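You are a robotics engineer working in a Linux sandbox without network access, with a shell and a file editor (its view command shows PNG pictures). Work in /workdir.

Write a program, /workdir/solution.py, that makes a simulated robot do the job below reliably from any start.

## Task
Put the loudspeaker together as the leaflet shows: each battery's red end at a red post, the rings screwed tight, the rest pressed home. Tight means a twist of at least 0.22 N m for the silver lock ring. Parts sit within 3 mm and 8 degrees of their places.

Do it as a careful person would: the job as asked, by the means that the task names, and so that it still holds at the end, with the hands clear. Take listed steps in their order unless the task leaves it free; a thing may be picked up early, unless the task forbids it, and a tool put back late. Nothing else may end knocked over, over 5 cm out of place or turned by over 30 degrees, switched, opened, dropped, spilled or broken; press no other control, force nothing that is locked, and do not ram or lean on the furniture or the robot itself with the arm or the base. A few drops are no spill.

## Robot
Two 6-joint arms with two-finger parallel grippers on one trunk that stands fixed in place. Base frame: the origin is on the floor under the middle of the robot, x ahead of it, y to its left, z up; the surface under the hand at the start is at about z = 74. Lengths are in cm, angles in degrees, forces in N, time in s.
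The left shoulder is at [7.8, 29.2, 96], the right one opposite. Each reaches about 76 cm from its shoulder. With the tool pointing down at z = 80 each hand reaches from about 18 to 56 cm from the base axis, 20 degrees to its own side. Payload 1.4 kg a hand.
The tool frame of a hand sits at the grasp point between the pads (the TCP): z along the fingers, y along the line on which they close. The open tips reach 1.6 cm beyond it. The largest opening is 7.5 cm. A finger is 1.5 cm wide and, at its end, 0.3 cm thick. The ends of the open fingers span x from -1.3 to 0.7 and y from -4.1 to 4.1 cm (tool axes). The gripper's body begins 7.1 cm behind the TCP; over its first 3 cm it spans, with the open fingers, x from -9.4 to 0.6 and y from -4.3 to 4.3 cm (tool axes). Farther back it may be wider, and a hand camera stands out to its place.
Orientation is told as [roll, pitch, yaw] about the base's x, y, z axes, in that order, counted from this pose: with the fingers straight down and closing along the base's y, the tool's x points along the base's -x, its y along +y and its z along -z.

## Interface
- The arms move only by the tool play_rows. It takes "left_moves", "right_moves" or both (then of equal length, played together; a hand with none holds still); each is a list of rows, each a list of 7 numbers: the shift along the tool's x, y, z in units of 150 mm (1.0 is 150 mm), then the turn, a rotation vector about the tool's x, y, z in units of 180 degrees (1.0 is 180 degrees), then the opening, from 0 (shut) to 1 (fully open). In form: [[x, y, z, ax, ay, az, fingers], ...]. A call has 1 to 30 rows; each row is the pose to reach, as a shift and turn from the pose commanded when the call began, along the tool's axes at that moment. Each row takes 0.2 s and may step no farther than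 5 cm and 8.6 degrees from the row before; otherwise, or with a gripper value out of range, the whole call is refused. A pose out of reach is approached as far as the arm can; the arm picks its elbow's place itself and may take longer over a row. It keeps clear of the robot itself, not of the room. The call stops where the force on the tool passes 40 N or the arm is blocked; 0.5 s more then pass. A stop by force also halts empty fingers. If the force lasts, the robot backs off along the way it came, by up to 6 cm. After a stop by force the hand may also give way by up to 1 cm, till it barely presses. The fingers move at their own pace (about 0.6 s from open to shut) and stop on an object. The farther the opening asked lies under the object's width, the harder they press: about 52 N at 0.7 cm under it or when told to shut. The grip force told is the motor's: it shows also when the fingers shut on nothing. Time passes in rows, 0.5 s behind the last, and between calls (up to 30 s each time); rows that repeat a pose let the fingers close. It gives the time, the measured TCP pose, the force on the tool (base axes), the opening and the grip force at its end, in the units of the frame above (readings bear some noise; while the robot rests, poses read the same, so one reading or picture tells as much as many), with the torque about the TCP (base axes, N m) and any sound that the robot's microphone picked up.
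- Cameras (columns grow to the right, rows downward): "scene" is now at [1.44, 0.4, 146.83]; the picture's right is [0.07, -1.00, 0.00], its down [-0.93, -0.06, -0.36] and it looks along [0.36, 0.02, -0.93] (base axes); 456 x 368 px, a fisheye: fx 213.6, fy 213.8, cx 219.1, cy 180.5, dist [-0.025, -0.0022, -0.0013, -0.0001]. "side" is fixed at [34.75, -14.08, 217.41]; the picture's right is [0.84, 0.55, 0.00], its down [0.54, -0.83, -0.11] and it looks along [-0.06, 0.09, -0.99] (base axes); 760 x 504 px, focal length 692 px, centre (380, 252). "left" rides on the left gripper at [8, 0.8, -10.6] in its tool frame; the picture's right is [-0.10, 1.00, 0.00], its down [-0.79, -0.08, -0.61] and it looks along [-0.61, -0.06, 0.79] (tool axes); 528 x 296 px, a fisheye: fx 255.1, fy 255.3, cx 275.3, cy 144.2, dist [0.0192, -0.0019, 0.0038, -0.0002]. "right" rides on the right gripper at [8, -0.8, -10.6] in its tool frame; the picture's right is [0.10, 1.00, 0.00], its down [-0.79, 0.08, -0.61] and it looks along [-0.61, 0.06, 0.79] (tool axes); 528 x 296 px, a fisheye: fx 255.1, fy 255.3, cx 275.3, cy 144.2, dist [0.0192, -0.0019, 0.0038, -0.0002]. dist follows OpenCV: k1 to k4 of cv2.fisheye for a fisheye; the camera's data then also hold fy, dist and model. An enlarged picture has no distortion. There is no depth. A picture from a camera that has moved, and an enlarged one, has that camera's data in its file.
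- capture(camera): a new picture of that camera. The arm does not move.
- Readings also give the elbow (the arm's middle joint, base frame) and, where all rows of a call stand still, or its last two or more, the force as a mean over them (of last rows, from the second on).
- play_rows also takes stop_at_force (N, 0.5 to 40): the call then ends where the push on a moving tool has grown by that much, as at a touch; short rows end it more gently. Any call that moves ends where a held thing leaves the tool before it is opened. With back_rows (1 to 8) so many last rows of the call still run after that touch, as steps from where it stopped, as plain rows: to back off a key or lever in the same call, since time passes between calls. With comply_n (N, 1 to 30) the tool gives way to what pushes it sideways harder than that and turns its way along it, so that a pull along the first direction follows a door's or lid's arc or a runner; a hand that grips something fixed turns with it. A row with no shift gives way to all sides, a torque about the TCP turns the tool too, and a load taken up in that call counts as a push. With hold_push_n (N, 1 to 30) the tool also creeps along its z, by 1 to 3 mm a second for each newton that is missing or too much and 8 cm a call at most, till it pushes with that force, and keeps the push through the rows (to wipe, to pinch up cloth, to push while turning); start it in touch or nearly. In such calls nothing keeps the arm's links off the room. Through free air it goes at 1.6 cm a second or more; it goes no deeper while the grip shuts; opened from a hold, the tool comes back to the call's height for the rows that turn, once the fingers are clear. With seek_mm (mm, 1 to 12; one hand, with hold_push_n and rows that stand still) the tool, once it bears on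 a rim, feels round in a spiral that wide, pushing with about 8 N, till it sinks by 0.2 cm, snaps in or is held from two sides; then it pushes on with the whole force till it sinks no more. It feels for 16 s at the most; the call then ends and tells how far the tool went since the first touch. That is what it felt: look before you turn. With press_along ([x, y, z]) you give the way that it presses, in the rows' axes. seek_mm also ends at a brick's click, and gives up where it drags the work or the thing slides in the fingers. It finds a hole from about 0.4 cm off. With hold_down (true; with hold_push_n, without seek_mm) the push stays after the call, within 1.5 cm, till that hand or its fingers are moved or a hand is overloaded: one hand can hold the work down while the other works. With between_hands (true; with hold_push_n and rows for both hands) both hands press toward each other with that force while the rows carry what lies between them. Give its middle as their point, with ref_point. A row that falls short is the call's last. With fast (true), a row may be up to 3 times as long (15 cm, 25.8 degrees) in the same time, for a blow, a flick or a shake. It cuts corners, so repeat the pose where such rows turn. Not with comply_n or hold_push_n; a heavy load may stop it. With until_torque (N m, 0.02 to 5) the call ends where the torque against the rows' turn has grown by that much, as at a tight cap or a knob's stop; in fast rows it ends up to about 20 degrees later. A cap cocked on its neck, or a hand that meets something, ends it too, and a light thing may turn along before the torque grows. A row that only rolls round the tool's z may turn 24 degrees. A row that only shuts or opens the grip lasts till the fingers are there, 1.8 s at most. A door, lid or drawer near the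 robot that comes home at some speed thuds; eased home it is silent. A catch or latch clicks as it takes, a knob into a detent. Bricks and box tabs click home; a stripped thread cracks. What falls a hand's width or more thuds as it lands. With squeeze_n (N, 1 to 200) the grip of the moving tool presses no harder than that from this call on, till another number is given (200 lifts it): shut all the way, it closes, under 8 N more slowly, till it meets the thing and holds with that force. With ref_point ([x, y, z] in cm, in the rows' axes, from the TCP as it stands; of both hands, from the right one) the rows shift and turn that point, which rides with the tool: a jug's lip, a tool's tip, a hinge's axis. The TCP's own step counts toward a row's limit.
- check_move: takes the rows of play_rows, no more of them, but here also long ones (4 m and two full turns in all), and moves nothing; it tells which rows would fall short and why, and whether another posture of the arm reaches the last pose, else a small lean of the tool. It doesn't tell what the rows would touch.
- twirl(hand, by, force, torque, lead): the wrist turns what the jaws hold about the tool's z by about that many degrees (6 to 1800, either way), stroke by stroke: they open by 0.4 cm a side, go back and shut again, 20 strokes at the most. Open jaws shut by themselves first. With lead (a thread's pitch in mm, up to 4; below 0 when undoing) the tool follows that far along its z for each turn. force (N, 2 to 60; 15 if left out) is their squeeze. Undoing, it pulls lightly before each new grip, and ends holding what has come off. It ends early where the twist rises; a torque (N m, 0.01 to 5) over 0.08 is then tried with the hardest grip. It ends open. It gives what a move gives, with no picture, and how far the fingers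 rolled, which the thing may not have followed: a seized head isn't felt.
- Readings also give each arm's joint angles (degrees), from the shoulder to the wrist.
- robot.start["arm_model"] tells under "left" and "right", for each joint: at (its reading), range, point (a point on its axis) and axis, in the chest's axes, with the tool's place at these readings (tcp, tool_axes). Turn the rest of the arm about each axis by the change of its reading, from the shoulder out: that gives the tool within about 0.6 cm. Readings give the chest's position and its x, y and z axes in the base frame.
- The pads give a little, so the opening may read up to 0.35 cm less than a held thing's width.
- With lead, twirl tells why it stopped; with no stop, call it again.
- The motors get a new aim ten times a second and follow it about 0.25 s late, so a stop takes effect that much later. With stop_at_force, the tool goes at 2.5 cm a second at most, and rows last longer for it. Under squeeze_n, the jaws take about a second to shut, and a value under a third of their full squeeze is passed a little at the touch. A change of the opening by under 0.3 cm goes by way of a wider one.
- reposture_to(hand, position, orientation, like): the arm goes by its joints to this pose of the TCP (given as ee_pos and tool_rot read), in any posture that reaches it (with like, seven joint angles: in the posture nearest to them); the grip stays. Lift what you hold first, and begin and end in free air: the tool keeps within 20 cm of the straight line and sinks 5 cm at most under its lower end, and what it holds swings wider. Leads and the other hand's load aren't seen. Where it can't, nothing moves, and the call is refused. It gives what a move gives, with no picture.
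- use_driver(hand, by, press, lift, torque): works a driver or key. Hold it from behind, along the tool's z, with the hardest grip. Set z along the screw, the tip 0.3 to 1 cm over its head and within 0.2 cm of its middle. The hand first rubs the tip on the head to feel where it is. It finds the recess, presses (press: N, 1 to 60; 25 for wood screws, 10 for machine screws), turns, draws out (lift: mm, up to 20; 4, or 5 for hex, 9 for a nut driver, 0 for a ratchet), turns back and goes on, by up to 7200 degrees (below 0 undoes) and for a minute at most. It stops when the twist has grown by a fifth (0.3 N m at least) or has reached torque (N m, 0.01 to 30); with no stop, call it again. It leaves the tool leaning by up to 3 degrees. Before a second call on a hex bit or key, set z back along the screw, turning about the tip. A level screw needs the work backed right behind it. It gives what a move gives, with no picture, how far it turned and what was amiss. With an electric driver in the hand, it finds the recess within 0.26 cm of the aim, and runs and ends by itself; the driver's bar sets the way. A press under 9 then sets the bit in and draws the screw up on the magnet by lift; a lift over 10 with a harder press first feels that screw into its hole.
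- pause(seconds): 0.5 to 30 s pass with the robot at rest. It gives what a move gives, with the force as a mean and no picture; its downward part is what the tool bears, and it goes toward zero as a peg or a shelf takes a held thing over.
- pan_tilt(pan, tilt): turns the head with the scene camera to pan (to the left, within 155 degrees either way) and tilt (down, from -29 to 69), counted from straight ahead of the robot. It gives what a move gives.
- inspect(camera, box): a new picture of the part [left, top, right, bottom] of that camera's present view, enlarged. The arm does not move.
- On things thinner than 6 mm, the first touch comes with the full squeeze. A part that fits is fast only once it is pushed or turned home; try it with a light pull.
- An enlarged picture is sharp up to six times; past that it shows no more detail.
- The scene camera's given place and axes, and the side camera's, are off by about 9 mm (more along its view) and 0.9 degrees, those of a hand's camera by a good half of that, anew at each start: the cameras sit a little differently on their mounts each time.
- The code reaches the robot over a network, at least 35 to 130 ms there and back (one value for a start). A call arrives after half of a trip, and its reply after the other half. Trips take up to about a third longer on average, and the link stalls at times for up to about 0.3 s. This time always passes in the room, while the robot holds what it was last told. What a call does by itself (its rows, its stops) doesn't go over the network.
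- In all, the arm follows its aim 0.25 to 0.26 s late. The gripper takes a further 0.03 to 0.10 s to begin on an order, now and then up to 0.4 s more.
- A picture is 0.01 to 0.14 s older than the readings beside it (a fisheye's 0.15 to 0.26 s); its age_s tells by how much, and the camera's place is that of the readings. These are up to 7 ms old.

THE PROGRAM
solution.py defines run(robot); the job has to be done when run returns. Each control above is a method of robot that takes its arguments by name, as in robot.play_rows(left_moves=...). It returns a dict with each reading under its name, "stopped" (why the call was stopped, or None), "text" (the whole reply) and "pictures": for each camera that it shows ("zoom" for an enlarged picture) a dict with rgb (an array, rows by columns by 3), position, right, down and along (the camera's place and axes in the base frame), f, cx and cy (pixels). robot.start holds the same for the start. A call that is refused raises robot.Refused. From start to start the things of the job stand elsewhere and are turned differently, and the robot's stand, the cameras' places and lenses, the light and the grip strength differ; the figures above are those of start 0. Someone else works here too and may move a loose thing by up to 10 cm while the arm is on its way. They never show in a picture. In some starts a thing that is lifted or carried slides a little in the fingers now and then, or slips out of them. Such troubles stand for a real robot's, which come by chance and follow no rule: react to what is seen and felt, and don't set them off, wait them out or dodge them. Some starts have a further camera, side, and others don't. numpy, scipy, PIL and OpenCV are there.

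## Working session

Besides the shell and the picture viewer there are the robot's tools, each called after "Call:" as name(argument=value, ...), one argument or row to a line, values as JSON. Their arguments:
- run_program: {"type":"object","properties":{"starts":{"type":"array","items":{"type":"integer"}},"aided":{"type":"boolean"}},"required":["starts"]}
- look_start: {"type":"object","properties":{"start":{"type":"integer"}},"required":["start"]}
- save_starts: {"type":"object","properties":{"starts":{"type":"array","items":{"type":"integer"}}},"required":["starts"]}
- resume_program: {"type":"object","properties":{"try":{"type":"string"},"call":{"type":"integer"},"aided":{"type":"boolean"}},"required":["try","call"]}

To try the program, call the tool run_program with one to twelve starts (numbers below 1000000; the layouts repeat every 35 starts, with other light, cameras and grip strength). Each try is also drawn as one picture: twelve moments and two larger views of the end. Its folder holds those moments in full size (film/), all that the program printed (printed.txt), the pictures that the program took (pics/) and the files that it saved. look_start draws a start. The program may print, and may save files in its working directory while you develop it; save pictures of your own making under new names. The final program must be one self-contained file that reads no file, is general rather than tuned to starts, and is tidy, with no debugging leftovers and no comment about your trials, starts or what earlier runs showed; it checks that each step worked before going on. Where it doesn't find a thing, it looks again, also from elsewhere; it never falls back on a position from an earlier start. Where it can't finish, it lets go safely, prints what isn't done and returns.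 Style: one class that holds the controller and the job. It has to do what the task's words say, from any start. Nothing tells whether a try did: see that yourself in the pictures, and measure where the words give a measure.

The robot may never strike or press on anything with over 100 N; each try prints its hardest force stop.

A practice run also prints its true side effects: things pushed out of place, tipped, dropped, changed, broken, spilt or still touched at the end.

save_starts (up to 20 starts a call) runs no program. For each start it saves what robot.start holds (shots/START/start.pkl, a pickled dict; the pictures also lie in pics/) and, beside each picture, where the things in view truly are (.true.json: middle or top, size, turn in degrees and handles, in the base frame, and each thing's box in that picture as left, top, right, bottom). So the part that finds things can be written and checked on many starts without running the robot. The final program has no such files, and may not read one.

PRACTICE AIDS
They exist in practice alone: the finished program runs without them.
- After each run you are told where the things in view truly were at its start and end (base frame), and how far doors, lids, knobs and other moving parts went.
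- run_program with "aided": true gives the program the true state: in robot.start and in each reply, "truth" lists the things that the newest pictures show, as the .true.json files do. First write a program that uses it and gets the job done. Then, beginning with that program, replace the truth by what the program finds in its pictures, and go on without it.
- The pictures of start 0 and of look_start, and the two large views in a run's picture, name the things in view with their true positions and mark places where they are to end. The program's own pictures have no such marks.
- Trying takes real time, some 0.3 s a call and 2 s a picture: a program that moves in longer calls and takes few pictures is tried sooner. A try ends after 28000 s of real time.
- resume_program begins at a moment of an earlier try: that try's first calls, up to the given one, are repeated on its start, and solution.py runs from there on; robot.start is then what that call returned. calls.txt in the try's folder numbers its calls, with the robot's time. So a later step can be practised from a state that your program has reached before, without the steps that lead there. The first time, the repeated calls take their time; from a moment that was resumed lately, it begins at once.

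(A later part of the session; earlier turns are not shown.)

Call:
run_program(
  starts=[105,108,111,114,117,120,123,126,129,132,135,138],
)

```text
start 105: the program ran to its end; ended at 570 s after 264 calls; force stops 0; side effects: none; picture: runs/026_start105/film.png
truly, at the start (base frame, cm): blue circuit board middle [29.4, 5.2, 77.9], turned -90.0 degrees; woofer middle [26.1, 33.0, 76.4], turned 120.0 degrees; woofer middle [40.7, -12.3, 76.4], turned -90.0 degrees; purple battery middle [24.1, 20.5, 75.6], turned 24.0 degrees; purple battery middle [23.7, -6.2, 75.6], turned -32.0 degrees; teal baffle middle [37.7, 5.2, 76.1], turned -90.0 degrees; silver lock ring middle [38.0, 39.1, 74.9], turned 52.0 degrees; round grille middle [26.9, 24.9, 75.6], turned -71.0 degrees; copper tweeter middle [50.8, 28.6, 76.0], turned -28.0 degrees; orange bumper middle [44.2, 25.5, 76.7], turned 35.0 degrees; silver lock ring middle [50.0, -13.8, 76.0], turned -109.0 degrees; round grille middle [32.7, -30.7, 74.5], turned -115.0 degrees; copper tweeter middle [24.7, -25.2, 75.0], turned 134.0 degrees; orange bumper middle [32.5, -20.9, 76.7], turned 120.0 degrees; white bass tube middle [56.2, 30.1, 75.1], turned 127.0 degrees; yellow knob middle [34.5, -9.7, 75.8], turned 74.0 degrees
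truly, at the end (base frame, cm): blue circuit board middle [29.4, 5.2, 77.9], turned -90.0 degrees; woofer middle [26.1, 33.0, 76.4], turned 120.0 degrees; woofer middle [40.7, -12.3, 76.4], turned -90.0 degrees; purple battery middle [35.6, 21.8, 76.0], turned -60.0 degrees; purple battery middle [13.0, -16.4, 5.5], turned -143.0 degrees; teal baffle middle [37.6, 5.2, 76.1], turned -90.0 degrees; silver lock ring middle [38.0, 39.1, 74.9], turned 52.0 degrees; round grille middle [26.9, 24.9, 75.6], turned -71.0 degrees; copper tweeter middle [50.8, 28.6, 76.0], turned -28.0 degrees; orange bumper middle [44.2, 25.5, 76.7], turned 35.0 degrees; silver lock ring middle [50.0, -13.8, 76.0], turned -109.0 degrees; round grille middle [32.7, -30.7, 74.5], turned -115.0 degrees; copper tweeter middle [24.7, -25.2, 75.0], turned 134.0 degrees; orange bumper middle [32.5, -20.9, 76.7], turned 120.0 degrees; white bass tube middle [56.2, 30.1, 75.1], turned 127.0 degrees; yellow knob middle [34.5, -9.7, 75.8], turned 74.0 degrees
Setback: the case is not recognised.
Setback: the case is not recognised.
Setback: the battery is not where it was.
Setback: the case is not recognised.
Setback: the battery is not where it was.
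Setback: the case is not recognised.
Setback: the battery is not where it was.
Setback: the case is not recognised.
Setback: the battery is not where it was.
Setback: the case is not recognised.
Setback: the case is not recognised.
Setback: the case is not recognised.
Setback: the case is not recognised.
Setback: the case is not recognised.
Stopping: giving up on the battery.
Not done: battery, battery, board, baffle, woofer, woofer, ring, ring, grille, grille, tweeter, tweeter, tube, knob, bumper, bumper.

start 108: the program ran to its end; ended at 1842 s after 1036 calls; force stops 0; side effects: none; picture: runs/026_start108/film.png
truly, at the start (base frame, cm): blue circuit board middle [44.4, 0.2, 77.9], turned -90.0 degrees; woofer middle [51.9, 18.1, 76.4], turned -171.0 degrees; woofer middle [60.2, -26.0, 76.4], turned -169.0 degrees; purple battery middle [44.1, 12.3, 76.0], turned -13.0 degrees; purple battery middle [43.8, -15.1, 76.0], turned -56.0 degrees; teal baffle middle [53.1, -1.9, 76.1], turned -85.0 degrees; silver lock ring middle [50.9, 30.6, 76.0], turned 163.0 degrees; round grille middle [41.6, 28.7, 75.4], turned 124.0 degrees; copper tweeter middle [72.7, 28.2, 74.9], turned -159.0 degrees; orange bumper middle [38.5, 19.5, 75.4], turned -180.0 degrees; silver lock ring middle [70.8, -25.0, 75.8], turned -77.0 degrees; round grille middle [39.9, -28.2, 75.2], turned -40.0 degrees; copper tweeter middle [38.5, -9.4, 74.9], turned -154.0 degrees; orange bumper middle [69.5, -8.6, 76.7], turned 138.0 degrees; white bass tube middle [69.0, 8.0, 76.2], turned 127.0 degrees; yellow knob middle [38.5, -15.5, 74.7], turned 115.0 degrees
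truly, at the end (base frame, cm): blue circuit board middle [62.3, 0.2, 77.9], turned -90.0 degrees; woofer middle [62.3, 7.3, 78.9], turned -130.0 degrees; woofer middle [62.3, -6.9, 78.9], turned -106.0 degrees; purple battery middle [62.2, 6.8, 76.4], turned -91.0 degrees; purple battery middle [62.3, -6.4, 76.4], turned -88.0 degrees; teal baffle middle [62.3, 0.2, 78.5], turned -90.0 degrees; silver lock ring middle [62.2, 7.3, 79.8], turned 53.0 degrees; round grille middle [62.2, 7.3, 81.0], turned 2.0 degrees; copper tweeter middle [62.3, -2.6, 78.7], turned 141.0 degrees; orange bumper middle [62.2, 11.6, 77.1], turned 90.0 degrees; silver lock ring middle [62.3, -6.9, 79.8], turned -91.0 degrees; round grille middle [62.3, -6.9, 81.0], turned -60.0 degrees; copper tweeter middle [62.2, 2.9, 78.7], turned -120.0 degrees; orange bumper middle [62.3, -11.2, 77.1], turned 90.0 degrees; white bass tube middle [63.7, 0.2, 78.4], turned 53.0 degrees; yellow knob middle [60.9, 0.2, 79.5], turned -176.0 degrees
Setback: the tweeter does not sit right.
Setback: the grip on the tweeter missed.
The loudspeaker is assembled.

start 111: the program ran to its end; ended at 1560 s after 873 calls; force stops 0; side effects: none; picture: runs/026_start111/film.png
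truly, at the start (base frame, cm): blue circuit board middle [29.4, 0.2, 77.9], turned -90.0 degrees; woofer middle [22.4, 18.0, 75.7], turned 82.0 degrees; woofer middle [34.2, -35.8, 75.3], turned 141.0 degrees; purple battery middle [23.8, 9.4, 75.6], turned 37.0 degrees; purple battery middle [27.0, -13.7, 76.0], turned 78.0 degrees; teal baffle middle [37.7, 0.2, 76.1], turned -90.0 degrees; silver lock ring middle [41.4, 29.7, 76.0], turned -175.0 degrees; round grille middle [33.7, 21.4, 75.6], turned -137.0 degrees; copper tweeter middle [23.6, -3.4, 74.9], turned -92.0 degrees; orange bumper middle [53.4, 17.6, 76.7], turned 100.0 degrees; silver lock ring middle [40.7, -25.8, 76.0], turned -90.0 degrees; round grille middle [32.8, -18.7, 75.6], turned 180.0 degrees; copper tweeter middle [24.6, -28.8, 75.0], turned -72.0 degrees; orange bumper middle [41.5, -16.6, 76.7], turned 47.0 degrees; white bass tube middle [54.5, 26.6, 76.2], turned -96.0 degrees; yellow knob middle [56.5, -18.0, 74.7], turned 106.0 degrees
truly, at the end (base frame, cm): blue circuit board middle [47.2, 0.2, 77.9], turned -90.0 degrees; woofer middle [47.2, 7.3, 78.9], turned -83.0 degrees; woofer middle [47.2, -6.9, 78.9], turned 151.0 degrees; purple battery middle [47.3, 6.8, 76.5], turned -89.0 degrees; purple battery middle [47.3, -6.4, 76.4], turned -90.0 degrees; teal baffle middle [47.3, 0.2, 78.5], turned -90.0 degrees; silver lock ring middle [47.3, 7.3, 79.8], turned 172.0 degrees; round grille middle [47.3, 7.3, 81.0], turned 173.0 degrees; copper tweeter middle [47.3, 3.0, 78.7], turned 149.0 degrees; orange bumper middle [47.3, 11.6, 77.1], turned 90.0 degrees; silver lock ring middle [47.3, -6.9, 79.8], turned -142.0 degrees; round grille middle [47.3, -6.9, 81.0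], turned -128.0 degrees; copper tweeter middle [47.3, -2.5, 78.7], turned 58.0 degrees; orange bumper middle [47.3, -11.2, 77.1], turned -90.0 degrees; white bass tube middle [48.7, 0.2, 78.4], turned -176.0 degrees; yellow knob middle [45.8, 0.2, 79.5], turned 87.0 degrees
Setback: the battery is not where it was.
The loudspeaker is assembled.

start 114: the program ran to its end; ended at 1675 s after 1013 calls; force stops 0; side effects: none; picture: runs/026_start114/film.png
truly, at the start (base frame, cm): blue circuit board middle [34.4, 5.2, 77.9], turned -90.0 degrees; woofer middle [27.8, 11.1, 75.3], turned -85.0 degrees; woofer middle [42.4, -7.5, 76.4], turned -6.0 degrees; purple battery middle [34.4, 13.7, 76.0], turned -90.0 degrees; purple battery middle [33.7, -9.6, 76.0], turned -56.0 degrees; teal baffle middle [44.6, 8.0, 76.1], turned 92.0 degrees; silver lock ring middle [36.4, 31.7, 76.0], turned -74.0 degrees; round grille middle [40.4, 23.2, 75.6], turned 119.0 degrees; copper tweeter middle [57.7, 27.9, 76.0], turned 84.0 degrees; orange bumper middle [44.1, 38.4, 75.6], turned 158.0 degrees; silver lock ring middle [46.8, -30.6, 74.9], turned -179.0 degrees; round grille middle [33.4, -23.1, 75.6], turned 57.0 degrees; copper tweeter middle [51.8, -20.3, 76.0], turned 117.0 degrees; orange bumper middle [61.0, -14.9, 76.3], turned -50.0 degrees; white bass tube middle [62.4, 15.4, 75.1], turned 96.0 degrees; yellow knob middle [61.8, 0.8, 74.7], turned 117.0 degrees
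truly, at the end (base frame, cm): blue circuit board middle [52.3, 5.2, 77.9], turned -90.0 degrees; woofer middle [52.2, -1.9, 78.9], turned -153.0 degrees; woofer middle [52.3, 12.3, 78.9], turned 36.0 degrees; purple battery middle [52.3, 11.8, 76.5], turned -90.0 degrees; purple battery middle [52.2, -1.4, 76.5], turned -89.0 degrees; teal baffle middle [52.3, 5.2, 78.5], turned -90.0 degrees; silver lock ring middle [52.3, 12.3, 79.8], turned -28.0 degrees; round grille middle [52.3, 12.3, 81.0], turned 22.0 degrees; copper tweeter middle [52.3, 2.5, 78.7], turned 55.0 degrees; orange bumper middle [52.3, 16.6, 77.1], turned 90.0 degrees; silver lock ring middle [52.2, -1.9, 79.8], turned 166.0 degrees; round grille middle [52.2, -1.9, 81.0], turned -18.0 degrees; copper tweeter middle [52.3, 8.0, 78.7], turned -123.0 degrees; orange bumper middle [52.2, -6.2, 77.1], turned -90.0 degrees; white bass tube middle [53.7, 5.2, 78.4], turned 15.0 degrees; yellow knob middle [50.9, 5.2, 79.5], turned 79.0 degrees
Setback: the woofer does not sit right.
Setback: the woofer does not sit right.
The loudspeaker is assembled.

start 117: the program ran to its end; ended at 1692 s after 952 calls; force stops 0; side effects: none; picture: runs/026_start117/film.png
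truly, at the start (base frame, cm): blue circuit board middle [29.4, 5.2, 77.9], turned -90.0 degrees; woofer middle [23.6, 22.7, 75.3], turned 138.0 degrees; woofer middle [54.4, 3.6, 76.4], turned 167.0 degrees; purple battery middle [23.2, 12.6, 74.9], turned -76.0 degrees; purple battery middle [21.8, -3.4, 74.9], turned -143.0 degrees; teal baffle middle [37.7, 5.2, 76.1], turned -90.0 degrees; silver lock ring middle [39.6, 32.8, 76.0], turned -143.0 degrees; round grille middle [25.1, 31.9, 75.4], turned -164.0 degrees; copper tweeter middle [29.1, 39.2, 74.9], turned -24.0 degrees; orange bumper middle [52.2, 28.0, 76.7], turned 39.0 degrees; silver lock ring middle [33.4, -22.6, 76.0], turned 9.0 degrees; round grille middle [24.9, -18.5, 75.3], turned -130.0 degrees; copper tweeter middle [26.3, -24.6, 76.0], turned -100.0 degrees; orange bumper middle [38.4, -9.5, 76.7], turned -16.0 degrees; white bass tube middle [57.4, 20.3, 74.9], turned -90.0 degrees; yellow knob middle [57.2, -9.3, 74.7], turned -47.0 degrees
truly, at the end (base frame, cm): blue circuit board middle [47.2, 5.3, 77.9], turned -90.0 degrees; woofer middle [47.2, -1.8, 78.9], turned -5.0 degrees; woofer middle [47.2, 12.4, 78.9], turned 85.0 degrees; purple battery middle [47.2, -1.4, 76.4], turned -89.0 degrees; purple battery middle [47.2, 11.8, 76.5], turned -90.0 degrees; teal baffle middle [47.2, 5.2, 78.5], turned -90.0 degrees; silver lock ring middle [47.2, 12.3, 79.8], turned 137.0 degrees; round grille middle [47.3, -1.9, 81.0], turned 45.0 degrees; copper tweeter middle [47.2, 8.0, 78.7], turned 173.0 degrees; orange bumper middle [47.3, 16.6, 77.1], turned -90.0 degrees; silver lock ring middle [47.3, -1.9, 79.8], turned -67.0 degrees; round grille middle [47.2, 12.3, 81.0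], turned -101.0 degrees; copper tweeter middle [47.2, 2.5, 78.7], turned -120.0 degrees; orange bumper middle [47.2, -6.2, 77.1], turned 90.0 degrees; white bass tube middle [48.6, 5.2, 78.4], turned -14.0 degrees; yellow knob middle [45.8, 5.3, 79.5], turned -47.0 degrees
Setback: the battery does not go in.
Setback: the arm was stopped.
The loudspeaker is assembled.

start 120: the program ran to its end; ended at 1345 s after 822 calls; force stops 0; side effects: none; picture: runs/026_start120/film.png
truly, at the start (base frame, cm): blue circuit board middle [29.4, -4.8, 77.9], turned -90.0 degrees; woofer middle [22.5, -2.1, 75.3], turned 92.0 degrees; woofer middle [30.5, -34.5, 76.4], turned 111.0 degrees; purple battery middle [22.8, 8.2, 74.9], turned -47.0 degrees; purple battery middle [29.4, -13.3, 76.0], turned -90.0 degrees; teal baffle middle [37.7, -4.8, 76.1], turned -90.0 degrees; silver lock ring middle [44.6, 20.3, 76.0], turned -72.0 degrees; round grille middle [25.0, 27.2, 75.1], turned -85.0 degrees; copper tweeter middle [57.4, 24.1, 74.9], turned -11.0 degrees; orange bumper middle [28.2, 16.9, 76.7], turned 70.0 degrees; silver lock ring middle [40.4, -36.8, 75.6], turned 15.0 degrees; round grille middle [23.3, -27.2, 74.5], turned -166.0 degrees; copper tweeter middle [31.9, 7.2, 76.0], turned 130.0 degrees; orange bumper middle [44.1, -23.4, 76.7], turned -54.0 degrees; white bass tube middle [32.1, 30.1, 75.1], turned 160.0 degrees; yellow knob middle [30.7, -21.5, 75.8], turned -54.0 degrees
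truly, at the end (base frame, cm): blue circuit board middle [47.2, -4.8, 77.9], turned -90.0 degrees; woofer middle [47.2, 2.3, 78.9], turned -162.0 degrees; woofer middle [47.2, -11.9, 78.9], turned 173.0 degrees; purple battery middle [47.2, 1.8, 76.4], turned -90.0 degrees; purple battery middle [47.2, -11.4, 76.5], turned -90.0 degrees; teal baffle middle [47.2, -4.8, 78.5], turned -90.0 degrees; silver lock ring middle [47.2, 2.3, 79.8], turned -158.0 degrees; round grille middle [47.2, 2.3, 81.0], turned -154.0 degrees; copper tweeter middle [47.2, -7.5, 78.7], turned -161.0 degrees; orange bumper middle [47.2, 6.6, 77.1], turned 90.0 degrees; silver lock ring middle [47.2, -11.9, 79.8], turned 33.0 degrees; round grille middle [47.2, -11.9, 81.0], turned -77.0 degrees; copper tweeter middle [47.2, -2.0, 78.7], turned 160.0 degrees; orange bumper middle [47.2, -16.2, 77.1], turned -90.0 degrees; white bass tube middle [48.6, -4.8, 78.4], turned 39.0 degrees; yellow knob middle [45.8, -4.8, 79.5], turned 39.0 degrees
Setback: the battery is not where it was.
The loudspeaker is assembled.

start 123: the program ran to its end; ended at 1349 s after 785 calls; force stops 0; side effects: none; picture: runs/026_start123/film.png
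truly, at the start (base frame, cm): blue circuit board middle [39.4, -4.8, 77.9], turned -90.0 degrees; woofer middle [56.7, 21.4, 76.4], turned 145.0 degrees; woofer middle [53.9, -27.9, 76.4], turned 61.0 degrees; purple battery middle [35.0, 7.8, 75.8], turned -2.0 degrees; purple battery middle [34.0, -12.2, 75.6], turned -1.0 degrees; teal baffle middle [47.7, -4.8, 76.1], turned -90.0 degrees; silver lock ring middle [47.6, 24.7, 76.0], turned -98.0 degrees; round grille middle [39.2, 24.4, 75.6], turned 42.0 degrees; copper tweeter middle [30.9, 0.4, 74.9], turned -149.0 degrees; orange bumper middle [66.5, 3.8, 75.6], turned 167.0 degrees; silver lock ring middle [44.4, -39.2, 74.9], turned -47.0 degrees; round grille middle [63.4, -29.6, 75.6], turned -138.0 degrees; copper tweeter middle [39.8, -24.1, 76.0], turned 169.0 degrees; orange bumper middle [65.9, -16.3, 75.6], turned 4.0 degrees; white bass tube middle [66.7, 20.4, 75.1], turned 97.0 degrees; yellow knob middle [43.9, -18.9, 75.8], turned -179.0 degrees
truly, at the end (base frame, cm): blue circuit board middle [57.2, -4.8, 77.9], turned -89.0 degrees; woofer middle [57.2, 2.3, 78.9], turned 60.0 degrees; woofer middle [57.2, -11.9, 78.9], turned 1.0 degrees; purple battery middle [57.2, 1.8, 76.4], turned -90.0 degrees; purple battery middle [57.2, -11.4, 76.4], turned -90.0 degrees; teal baffle middle [57.2, -4.8, 78.5], turned -90.0 degrees; silver lock ring middle [57.2, 2.3, 79.8], turned -115.0 degrees; round grille middle [57.2, 2.3, 81.0], turned 92.0 degrees; copper tweeter middle [57.2, -7.6, 78.7], turned -117.0 degrees; orange bumper middle [57.3, 6.6, 77.1], turned 89.0 degrees; silver lock ring middle [57.2, -11.9, 79.8], turned -60.0 degrees; round grille middle [57.2, -11.9, 81.0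], turned -97.0 degrees; copper tweeter middle [57.2, -2.1, 78.7], turned 159.0 degrees; orange bumper middle [57.2, -16.2, 77.1], turned 90.0 degrees; white bass tube middle [58.6, -4.8, 78.4], turned 79.0 degrees; yellow knob middle [55.8, -4.9, 79.5], turned 121.0 degrees
Setback: the ring is not where it was.
The loudspeaker is assembled.

start 126: the program ran to its end; ended at 1945 s after 1203 calls; force stops 0; side effects: none; picture: runs/026_start126/film.png
truly, at the start (base frame, cm): blue circuit board middle [29.4, 0.2, 77.9], turned -90.0 degrees; woofer middle [51.3, 20.0, 76.4], turned -25.0 degrees; woofer middle [58.3, -4.1, 75.7], turned 70.0 degrees; purple battery middle [27.6, 17.4, 76.0], turned 176.0 degrees; purple battery middle [22.2, -6.8, 74.9], turned 81.0 degrees; teal baffle middle [37.7, 0.2, 76.1], turned -90.0 degrees; silver lock ring middle [39.0, 33.6, 74.9], turned 114.0 degrees; round grille middle [34.3, 23.6, 75.6], turned -25.0 degrees; copper tweeter middle [25.0, 31.7, 74.9], turned 89.0 degrees; orange bumper middle [23.1, 25.6, 76.2], turned 73.0 degrees; silver lock ring middle [46.0, -26.5, 76.0], turned 17.0 degrees; round grille middle [39.0, -16.5, 75.6], turned -147.0 degrees; copper tweeter middle [21.4, -13.3, 74.9], turned -166.0 degrees; orange bumper middle [28.1, -26.3, 76.7], turned -137.0 degrees; white bass tube middle [27.0, 10.1, 76.2], turned -69.0 degrees; yellow knob middle [52.9, -26.3, 75.8], turned -152.0 degrees
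truly, at the end (base frame, cm): blue circuit board middle [47.2, 0.1, 77.9], turned -89.0 degrees; woofer middle [47.2, 7.3, 78.9], turned -105.0 degrees; woofer middle [47.3, -6.9, 78.9], turned -59.0 degrees; purple battery middle [47.2, -6.4, 76.4], turned -90.0 degrees; purple battery middle [47.2, 6.8, 76.4], turned -90.0 degrees; teal baffle middle [47.2, 0.2, 78.5], turned -90.0 degrees; silver lock ring middle [47.2, 7.3, 79.8], turned -179.0 degrees; round grille middle [47.2, 7.3, 81.0], turned -1.0 degrees; copper tweeter middle [47.2, -2.6, 78.7], turned 88.0 degrees; orange bumper middle [47.2, 11.6, 77.1], turned 90.0 degrees; silver lock ring middle [47.2, -6.9, 79.8], turned -66.0 degrees; round grille middle [47.2, -6.9, 81.0], turned -170.0 degrees; copper tweeter middle [47.2, 2.9, 78.7], turned 145.0 degrees; orange bumper middle [47.2, -11.2, 77.1], turned 90.0 degrees; white bass tube middle [48.6, 0.2, 78.4], turned -123.0 degrees; yellow knob middle [45.8, 0.1, 79.5], turned -144.0 degrees
Setback: the arm was stopped.
Setback: the bumper does not go in.
The loudspeaker is assembled.

start 129: the program ran to its end; ended at 1461 s after 852 calls; force stops 0; side effects: none; picture: runs/026_start129/film.png
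truly, at the start (base frame, cm): blue circuit board middle [34.4, 10.2, 77.9], turned -90.0 degrees; woofer middle [50.2, 36.3, 76.4], turned -145.0 degrees; woofer middle [40.8, -5.2, 76.4], turned -154.0 degrees; purple battery middle [28.0, 25.5, 75.5], turned 4.0 degrees; purple battery middle [27.8, 4.0, 74.9], turned 114.0 degrees; teal baffle middle [42.7, 10.2, 76.1], turned -90.0 degrees; silver lock ring middle [44.4, 45.8, 74.9], turned 118.0 degrees; round grille middle [30.8, 47.5, 74.5], turned -100.0 degrees; copper tweeter middle [58.0, 0.6, 76.0], turned -60.0 degrees; orange bumper middle [61.5, 31.1, 76.3], turned 114.0 degrees; silver lock ring middle [43.3, -17.0, 76.0], turned 32.0 degrees; round grille middle [34.8, -13.7, 75.6], turned 85.0 degrees; copper tweeter middle [55.5, -12.5, 76.0], turned 97.0 degrees; orange bumper middle [32.2, -22.5, 74.8], turned 142.0 degrees; white bass tube middle [59.5, 21.9, 76.2], turned 125.0 degrees; yellow knob middle [62.2, -14.7, 74.7], turned -98.0 degrees
truly, at the end (base frame, cm): blue circuit board middle [52.2, 10.3, 77.9], turned -90.0 degrees; woofer middle [52.2, 3.2, 78.9], turned -91.0 degrees; woofer middle [52.2, 17.4, 78.9], turned 120.0 degrees; purple battery middle [52.2, 16.9, 76.4], turned -90.0 degrees; purple battery middle [52.2, 3.7, 76.4], turned -90.0 degrees; teal baffle middle [52.2, 10.3, 78.5], turned -90.0 degrees; silver lock ring middle [52.3, 17.4, 79.8], turned 101.0 degrees; round grille middle [52.3, 17.4, 81.0], turned 143.0 degrees; copper tweeter middle [52.3, 13.0, 78.7], turned -77.0 degrees; orange bumper middle [52.2, 21.7, 77.1], turned 90.0 degrees; silver lock ring middle [52.2, 3.2, 79.8], turned -44.0 degrees; round grille middle [52.2, 3.2, 81.0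], turned 172.0 degrees; copper tweeter middle [52.2, 7.5, 78.7], turned 46.0 degrees; orange bumper middle [52.2, -1.1, 77.1], turned 90.0 degrees; white bass tube middle [53.6, 10.3, 78.4], turned 84.0 degrees; yellow knob middle [50.8, 10.3, 79.5], turned -68.0 degrees
Setback: the arm was stopped.
Setback: the woofer is not where it was.
The loudspeaker is assembled.

start 132: the program ran to its end; ended at 1405 s after 877 calls; force stops 0; side effects: none; picture: runs/026_start132/film.png
truly, at the start (base frame, cm): blue circuit board middle [29.4, -9.8, 77.9], turned -90.0 degrees; woofer middle [39.2, 24.4, 75.3], turned -127.0 degrees; woofer middle [26.0, -22.7, 76.4], turned -2.0 degrees; purple battery middle [26.3, 1.0, 76.0], turned 77.0 degrees; purple battery middle [33.2, -23.5, 76.0], turned -160.0 degrees; teal baffle middle [37.7, -9.8, 76.1], turned -90.0 degrees; silver lock ring middle [40.7, 16.2, 76.0], turned -90.0 degrees; round grille middle [29.3, 19.4, 75.6], turned 114.0 degrees; copper tweeter middle [22.2, -8.9, 74.9], turned -127.0 degrees; orange bumper middle [55.8, -16.2, 76.4], turned 76.0 degrees; silver lock ring middle [56.8, -36.3, 75.6], turned -112.0 degrees; round grille middle [37.8, -48.5, 74.5], turned 38.0 degrees; copper tweeter middle [49.0, -26.2, 76.0], turned -5.0 degrees; orange bumper middle [48.4, -34.6, 76.7], turned 177.0 degrees; white bass tube middle [55.5, 18.1, 75.1], turned 39.0 degrees; yellow knob middle [44.6, -37.8, 75.8], turned 136.0 degrees
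truly, at the end (base frame, cm): blue circuit board middle [47.2, -9.8, 77.9], turned -89.0 degrees; woofer middle [47.2, -2.7, 78.9], turned -146.0 degrees; woofer middle [47.2, -16.9, 78.9], turned -70.0 degrees; purple battery middle [47.2, -16.4, 76.4], turned -90.0 degrees; purple battery middle [47.2, -3.2, 76.4], turned -89.0 degrees; teal baffle middle [47.2, -9.8, 78.5], turned -90.0 degrees; silver lock ring middle [47.2, -2.7, 79.8], turned -45.0 degrees; round grille middle [47.2, -2.7, 81.0], turned 20.0 degrees; copper tweeter middle [47.3, -12.5, 78.7], turned -38.0 degrees; orange bumper middle [47.2, 1.6, 77.1], turned 90.0 degrees; silver lock ring middle [47.3, -16.9, 79.8], turned -87.0 degrees; round grille middle [47.3, -16.9, 81.0], turned 37.0 degrees; copper tweeter middle [47.2, -7.0, 78.7], turned 15.0 degrees; orange bumper middle [47.2, -21.2, 77.1], turned 90.0 degrees; white bass tube middle [48.6, -9.8, 78.4], turned -36.0 degrees; yellow knob middle [45.8, -9.8, 79.5], turned -175.0 degrees
Setback: the grip on the tube missed.
The loudspeaker is assembled.

start 135: the program ran to its end; ended at 2221 s after 1379 calls; force stops 0; side effects: none; picture: runs/026_start135/film.png
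truly, at the start (base frame, cm): blue circuit board middle [44.4, 5.2, 77.9], turned -90.0 degrees; woofer middle [73.1, 10.2, 75.7], turned 90.0 degrees; woofer middle [62.8, -13.9, 76.4], turned 2.0 degrees; purple battery middle [44.4, 13.7, 76.0], turned -90.0 degrees; purple battery middle [38.0, -2.0, 75.5], turned 179.0 degrees; teal baffle middle [52.7, 5.2, 76.1], turned -90.0 degrees; silver lock ring middle [48.7, 38.6, 74.9], turned -177.0 degrees; round grille middle [40.0, 25.9, 75.4], turned -149.0 degrees; copper tweeter middle [62.9, 33.4, 76.0], turned 116.0 degrees; orange bumper middle [69.4, 20.6, 76.7], turned 165.0 degrees; silver lock ring middle [54.8, -23.3, 76.0], turned 90.0 degrees; round grille middle [39.7, -20.9, 75.3], turned -159.0 degrees; copper tweeter middle [48.3, -30.6, 74.9], turned -44.0 degrees; orange bumper middle [55.5, -29.1, 75.6], turned 72.0 degrees; white bass tube middle [69.3, 34.0, 76.2], turned -121.0 degrees; yellow knob middle [38.5, -5.4, 74.7], turned -101.0 degrees
truly, at the end (base frame, cm): blue circuit board middle [62.3, 5.3, 77.9], turned -91.0 degrees; woofer middle [62.2, 12.3, 78.9], turned 151.0 degrees; woofer middle [62.3, -1.9, 78.9], turned -19.0 degrees; purple battery middle [62.3, 11.8, 76.4], turned -91.0 degrees; purple battery middle [62.3, -1.4, 76.4], turned -89.0 degrees; teal baffle middle [62.3, 5.2, 78.5], turned -90.0 degrees; silver lock ring middle [62.3, 12.3, 79.8], turned -132.0 degrees; round grille middle [62.3, 12.3, 81.0], turned -80.0 degrees; copper tweeter middle [62.3, 2.5, 78.7], turned 17.0 degrees; orange bumper middle [62.3, 16.6, 77.1], turned 90.0 degrees; silver lock ring middle [62.3, -1.9, 79.8], turned 157.0 degrees; round grille middle [62.3, -1.9, 81.0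], turned -93.0 degrees; copper tweeter middle [62.3, 8.0, 78.7], turned -53.0 degrees; orange bumper middle [62.3, -6.2, 77.1], turned 90.0 degrees; white bass tube middle [63.7, 5.2, 78.4], turned -171.0 degrees; yellow knob middle [60.9, 5.3, 79.5], turned -80.0 degrees
Setback: the battery does not go in.
Setback: the bumper does not go in.
Setback: the bumper does not go in.
The loudspeaker is assembled.

start 138: the program ran to its end; ended at 1405 s after 512 calls; force stops 0; side effects: sp cell2 on the floor; picture: runs/026_start138/film.png
truly, at the start (base frame, cm): blue circuit board middle [29.4, 0.2, 77.9], turned -90.0 degrees; woofer middle [48.1, 27.8, 76.4], turned -70.0 degrees; woofer middle [57.8, -26.2, 75.7], turned -83.0 degrees; purple battery middle [23.1, 6.1, 74.9], turned 56.0 degrees; purple battery middle [21.7, -4.0, 74.9], turned -85.0 degrees; teal baffle middle [37.7, 0.2, 76.1], turned -90.0 degrees; silver lock ring middle [40.2, 30.8, 75.9], turned 112.0 degrees; round grille middle [27.4, 33.8, 74.5], turned 165.0 degrees; copper tweeter middle [24.7, 18.9, 75.1], turned -84.0 degrees; orange bumper middle [52.6, 9.8, 76.7], turned -176.0 degrees; silver lock ring middle [42.2, -24.5, 76.0], turned 178.0 degrees; round grille middle [22.6, -11.5, 74.5], turned -167.0 degrees; copper tweeter middle [40.2, -32.2, 74.9], turned -59.0 degrees; orange bumper middle [24.2, -24.3, 76.3], turned -72.0 degrees; white bass tube middle [29.7, 25.7, 76.2], turned 40.0 degrees; yellow knob middle [54.5, 3.7, 75.8], turned -41.0 degrees
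truly, at the end (base frame, cm): blue circuit board middle [29.4, 0.7, 77.9], turned -93.0 degrees; woofer middle [48.1, 27.8, 76.4], turned -70.0 degrees; woofer middle [57.8, -26.2, 75.7], turned -83.0 degrees; purple battery middle [47.2, 6.8, 76.4], turned -89.0 degrees; purple battery middle [47.1, -14.2, 0.9], turned 171.0 degrees; teal baffle middle [37.7, 0.2, 76.1], turned -90.0 degrees; silver lock ring middle [40.2, 30.8, 75.9], turned 112.0 degrees; round grille middle [27.4, 33.8, 74.5], turned 165.0 degrees; copper tweeter middle [24.7, 18.9, 75.1], turned -83.0 degrees; orange bumper middle [52.6, 9.8, 76.7], turned -176.0 degrees; silver lock ring middle [42.2, -24.5, 76.0], turned 178.0 degrees; round grille middle [22.6, -11.5, 74.5], turned -167.0 degrees; copper tweeter middle [40.2, -32.2, 74.9], turned -59.0 degrees; orange bumper middle [24.2, -24.3, 76.3], turned -72.0 degrees; white bass tube middle [29.7, 25.7, 76.2], turned 40.0 degrees; yellow knob middle [54.5, 3.7, 75.8], turned -41.0 degrees
Setback: the grip on the battery missed.
Setback: the arm was stopped.
Setback: the grip on the battery missed.
Setback: no battery is in sight.
Setback: no battery is in sight.
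Setback: no battery is in sight.
Setback: no battery is in sight.
Setback: no battery is in sight.
Setback: no battery is in sight.
Setback: no battery is in sight.
Setback: no battery is in sight.
Setback: no battery is in sight.
Setback: no battery is in sight.
Setback: no battery is in sight.
Setback: no battery is in sight.
Setback: no battery is in sight.
Setback: no battery is in sight.
Stopping: giving up on the battery.
Not done: battery, board, baffle, woofer, woofer, ring, ring, grille, grille, tweeter, tweeter, tube, knob, bumper, bumper.
```

```bash
cd /workdir && ls && ls runs | tail -15 && wc -l solution.py src/* && diff -r src dev/old/src_025 && echo same
```

```text
__pycache__
dev
dumptruth.py
kin0.py
mk.sh
pics
runs
shots
solution.py
src
start0
tile.py
v.png
v2.png
025_start71
025_start73
025_start74
026_start105
026_start108
026_start111
026_start114
026_start117
026_start120
026_start123
026_start126
026_start129
026_start132
026_start135
026_start138
  2768 solution.py
   267 src/10_geometry.py
   210 src/20_vision.py
    89 src/25_gripper.py
   149 src/28_arm.py
   137 src/30_parts.py
   266 src/35_planning.py
   321 src/40_survey.py
   451 src/50_controller.py
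   177 src/55_survey.py
   500 src/60_handling.py
   201 src/70_job.py
  5536 total
same
```

```bash
cd /workdir && cat runs/026_start105/printed.txt | head -50; echo ------; cat runs/026_start138/printed.txt | head -50; ls runs/026_start105 runs/026_start105/pics | head -120
```

```text
Setback: the case is not recognised.
Setback: the case is not recognised.
Setback: the battery is not where it was.
Setback: the case is not recognised.
Setback: the battery is not where it was.
Setback: the case is not recognised.
Setback: the battery is not where it was.
Setback: the case is not recognised.
Setback: the battery is not where it was.
Setback: the case is not recognised.
Setback: the case is not recognised.
Setback: the case is not recognised.
Setback: the case is not recognised.
Setback: the case is not recognised.
Stopping: giving up on the battery.
Not done: battery, battery, board, baffle, woofer, woofer, ring, ring, grille, grille, tweeter, tweeter, tube, knob, bumper, bumper.
------
Setback: the grip on the battery missed.
Setback: the arm was stopped.
Setback: the grip on the battery missed.
Setback: no battery is in sight.
Setback: no battery is in sight.
Setback: no battery is in sight.
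Setback: no battery is in sight.
Setback: no battery is in sight.
Setback: no battery is in sight.
Setback: no battery is in sight.
Setback: no battery is in sight.
Setback: no battery is in sight.
Setback: no battery is in sight.
Setback: no battery is in sight.
Setback: no battery is in sight.
Setback: no battery is in sight.
Setback: no battery is in sight.
Stopping: giving up on the battery.
Not done: battery, board, baffle, woofer, woofer, ring, ring, grille, grille, tweeter, tweeter, tube, knob, bumper, bumper.
runs/026_start105:
calls.txt
film
film.png
pics
printed.txt
solution.py

runs/026_start105/pics:
000_left.json
000_left.png
000_right.json
000_right.png
000_scene.json
000_scene.png
000_side.json
000_side.png
008_scene.json
008_scene.png
009_zoom.json
009_zoom.png
010_zoom.json
010_zoom.png
011_zoom.json
011_zoom.png
012_zoom.json
012_zoom.png
013_zoom.json
013_zoom.png
014_zoom.json
014_zoom.png
017_zoom.json
017_zoom.png
020_zoom.json
020_zoom.png
022_zoom.json
022_zoom.png
025_zoom.json
025_zoom.png
029_zoom.json
029_zoom.png
032_zoom.json
032_zoom.png
034_zoom.json
034_zoom.png
037_zoom.json
037_zoom.png
041_zoom.json
041_zoom.png
043_zoom.json
043_zoom.png
052_zoom.json
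052_zoom.png
056_zoom.json
056_zoom.png
057_zoom.json
057_zoom.png
061_zoom.json
061_zoom.png
074_zoom.json
074_zoom.png
077_zoom.json
077_zoom.png
086_zoom.json
086_zoom.png
095_zoom.json
095_zoom.png
105_zoom.json
105_zoom.png
112_zoom.json
112_zoom.png
119_zoom.json
119_zoom.png
126_zoom.json
126_zoom.png
135_zoom.json
135_zoom.png
144_zoom.json
144_zoom.png
152_zoom.json
152_zoom.png
159_zoom.json
159_zoom.png
164_zoom.json
164_zoom.png
166_zoom.json
166_zoom.png
172_zoom.json
172_zoom.png
175_zoom.json
175_zoom.png
190_zoom.json
190_zoom.png
193_zoom.json
193_zoom.png
194_zoom.json
194_zoom.png
195_zoom.json
195_zoom.png
196_zoom.json
196_zoom.png
198_zoom.json
198_zoom.png
200_zoom.json
200_zoom.png
209_zoom.json
209_zoom.png
211_zoom.json
211_zoom.png
212_zoom.json
212_zoom.png
226_zoom.json
226_zoom.png
228_zoom.json
228_zoom.png
229_zoom.json
229_zoom.png
230_zoom.json
230_zoom.png
231_zoom.json
```

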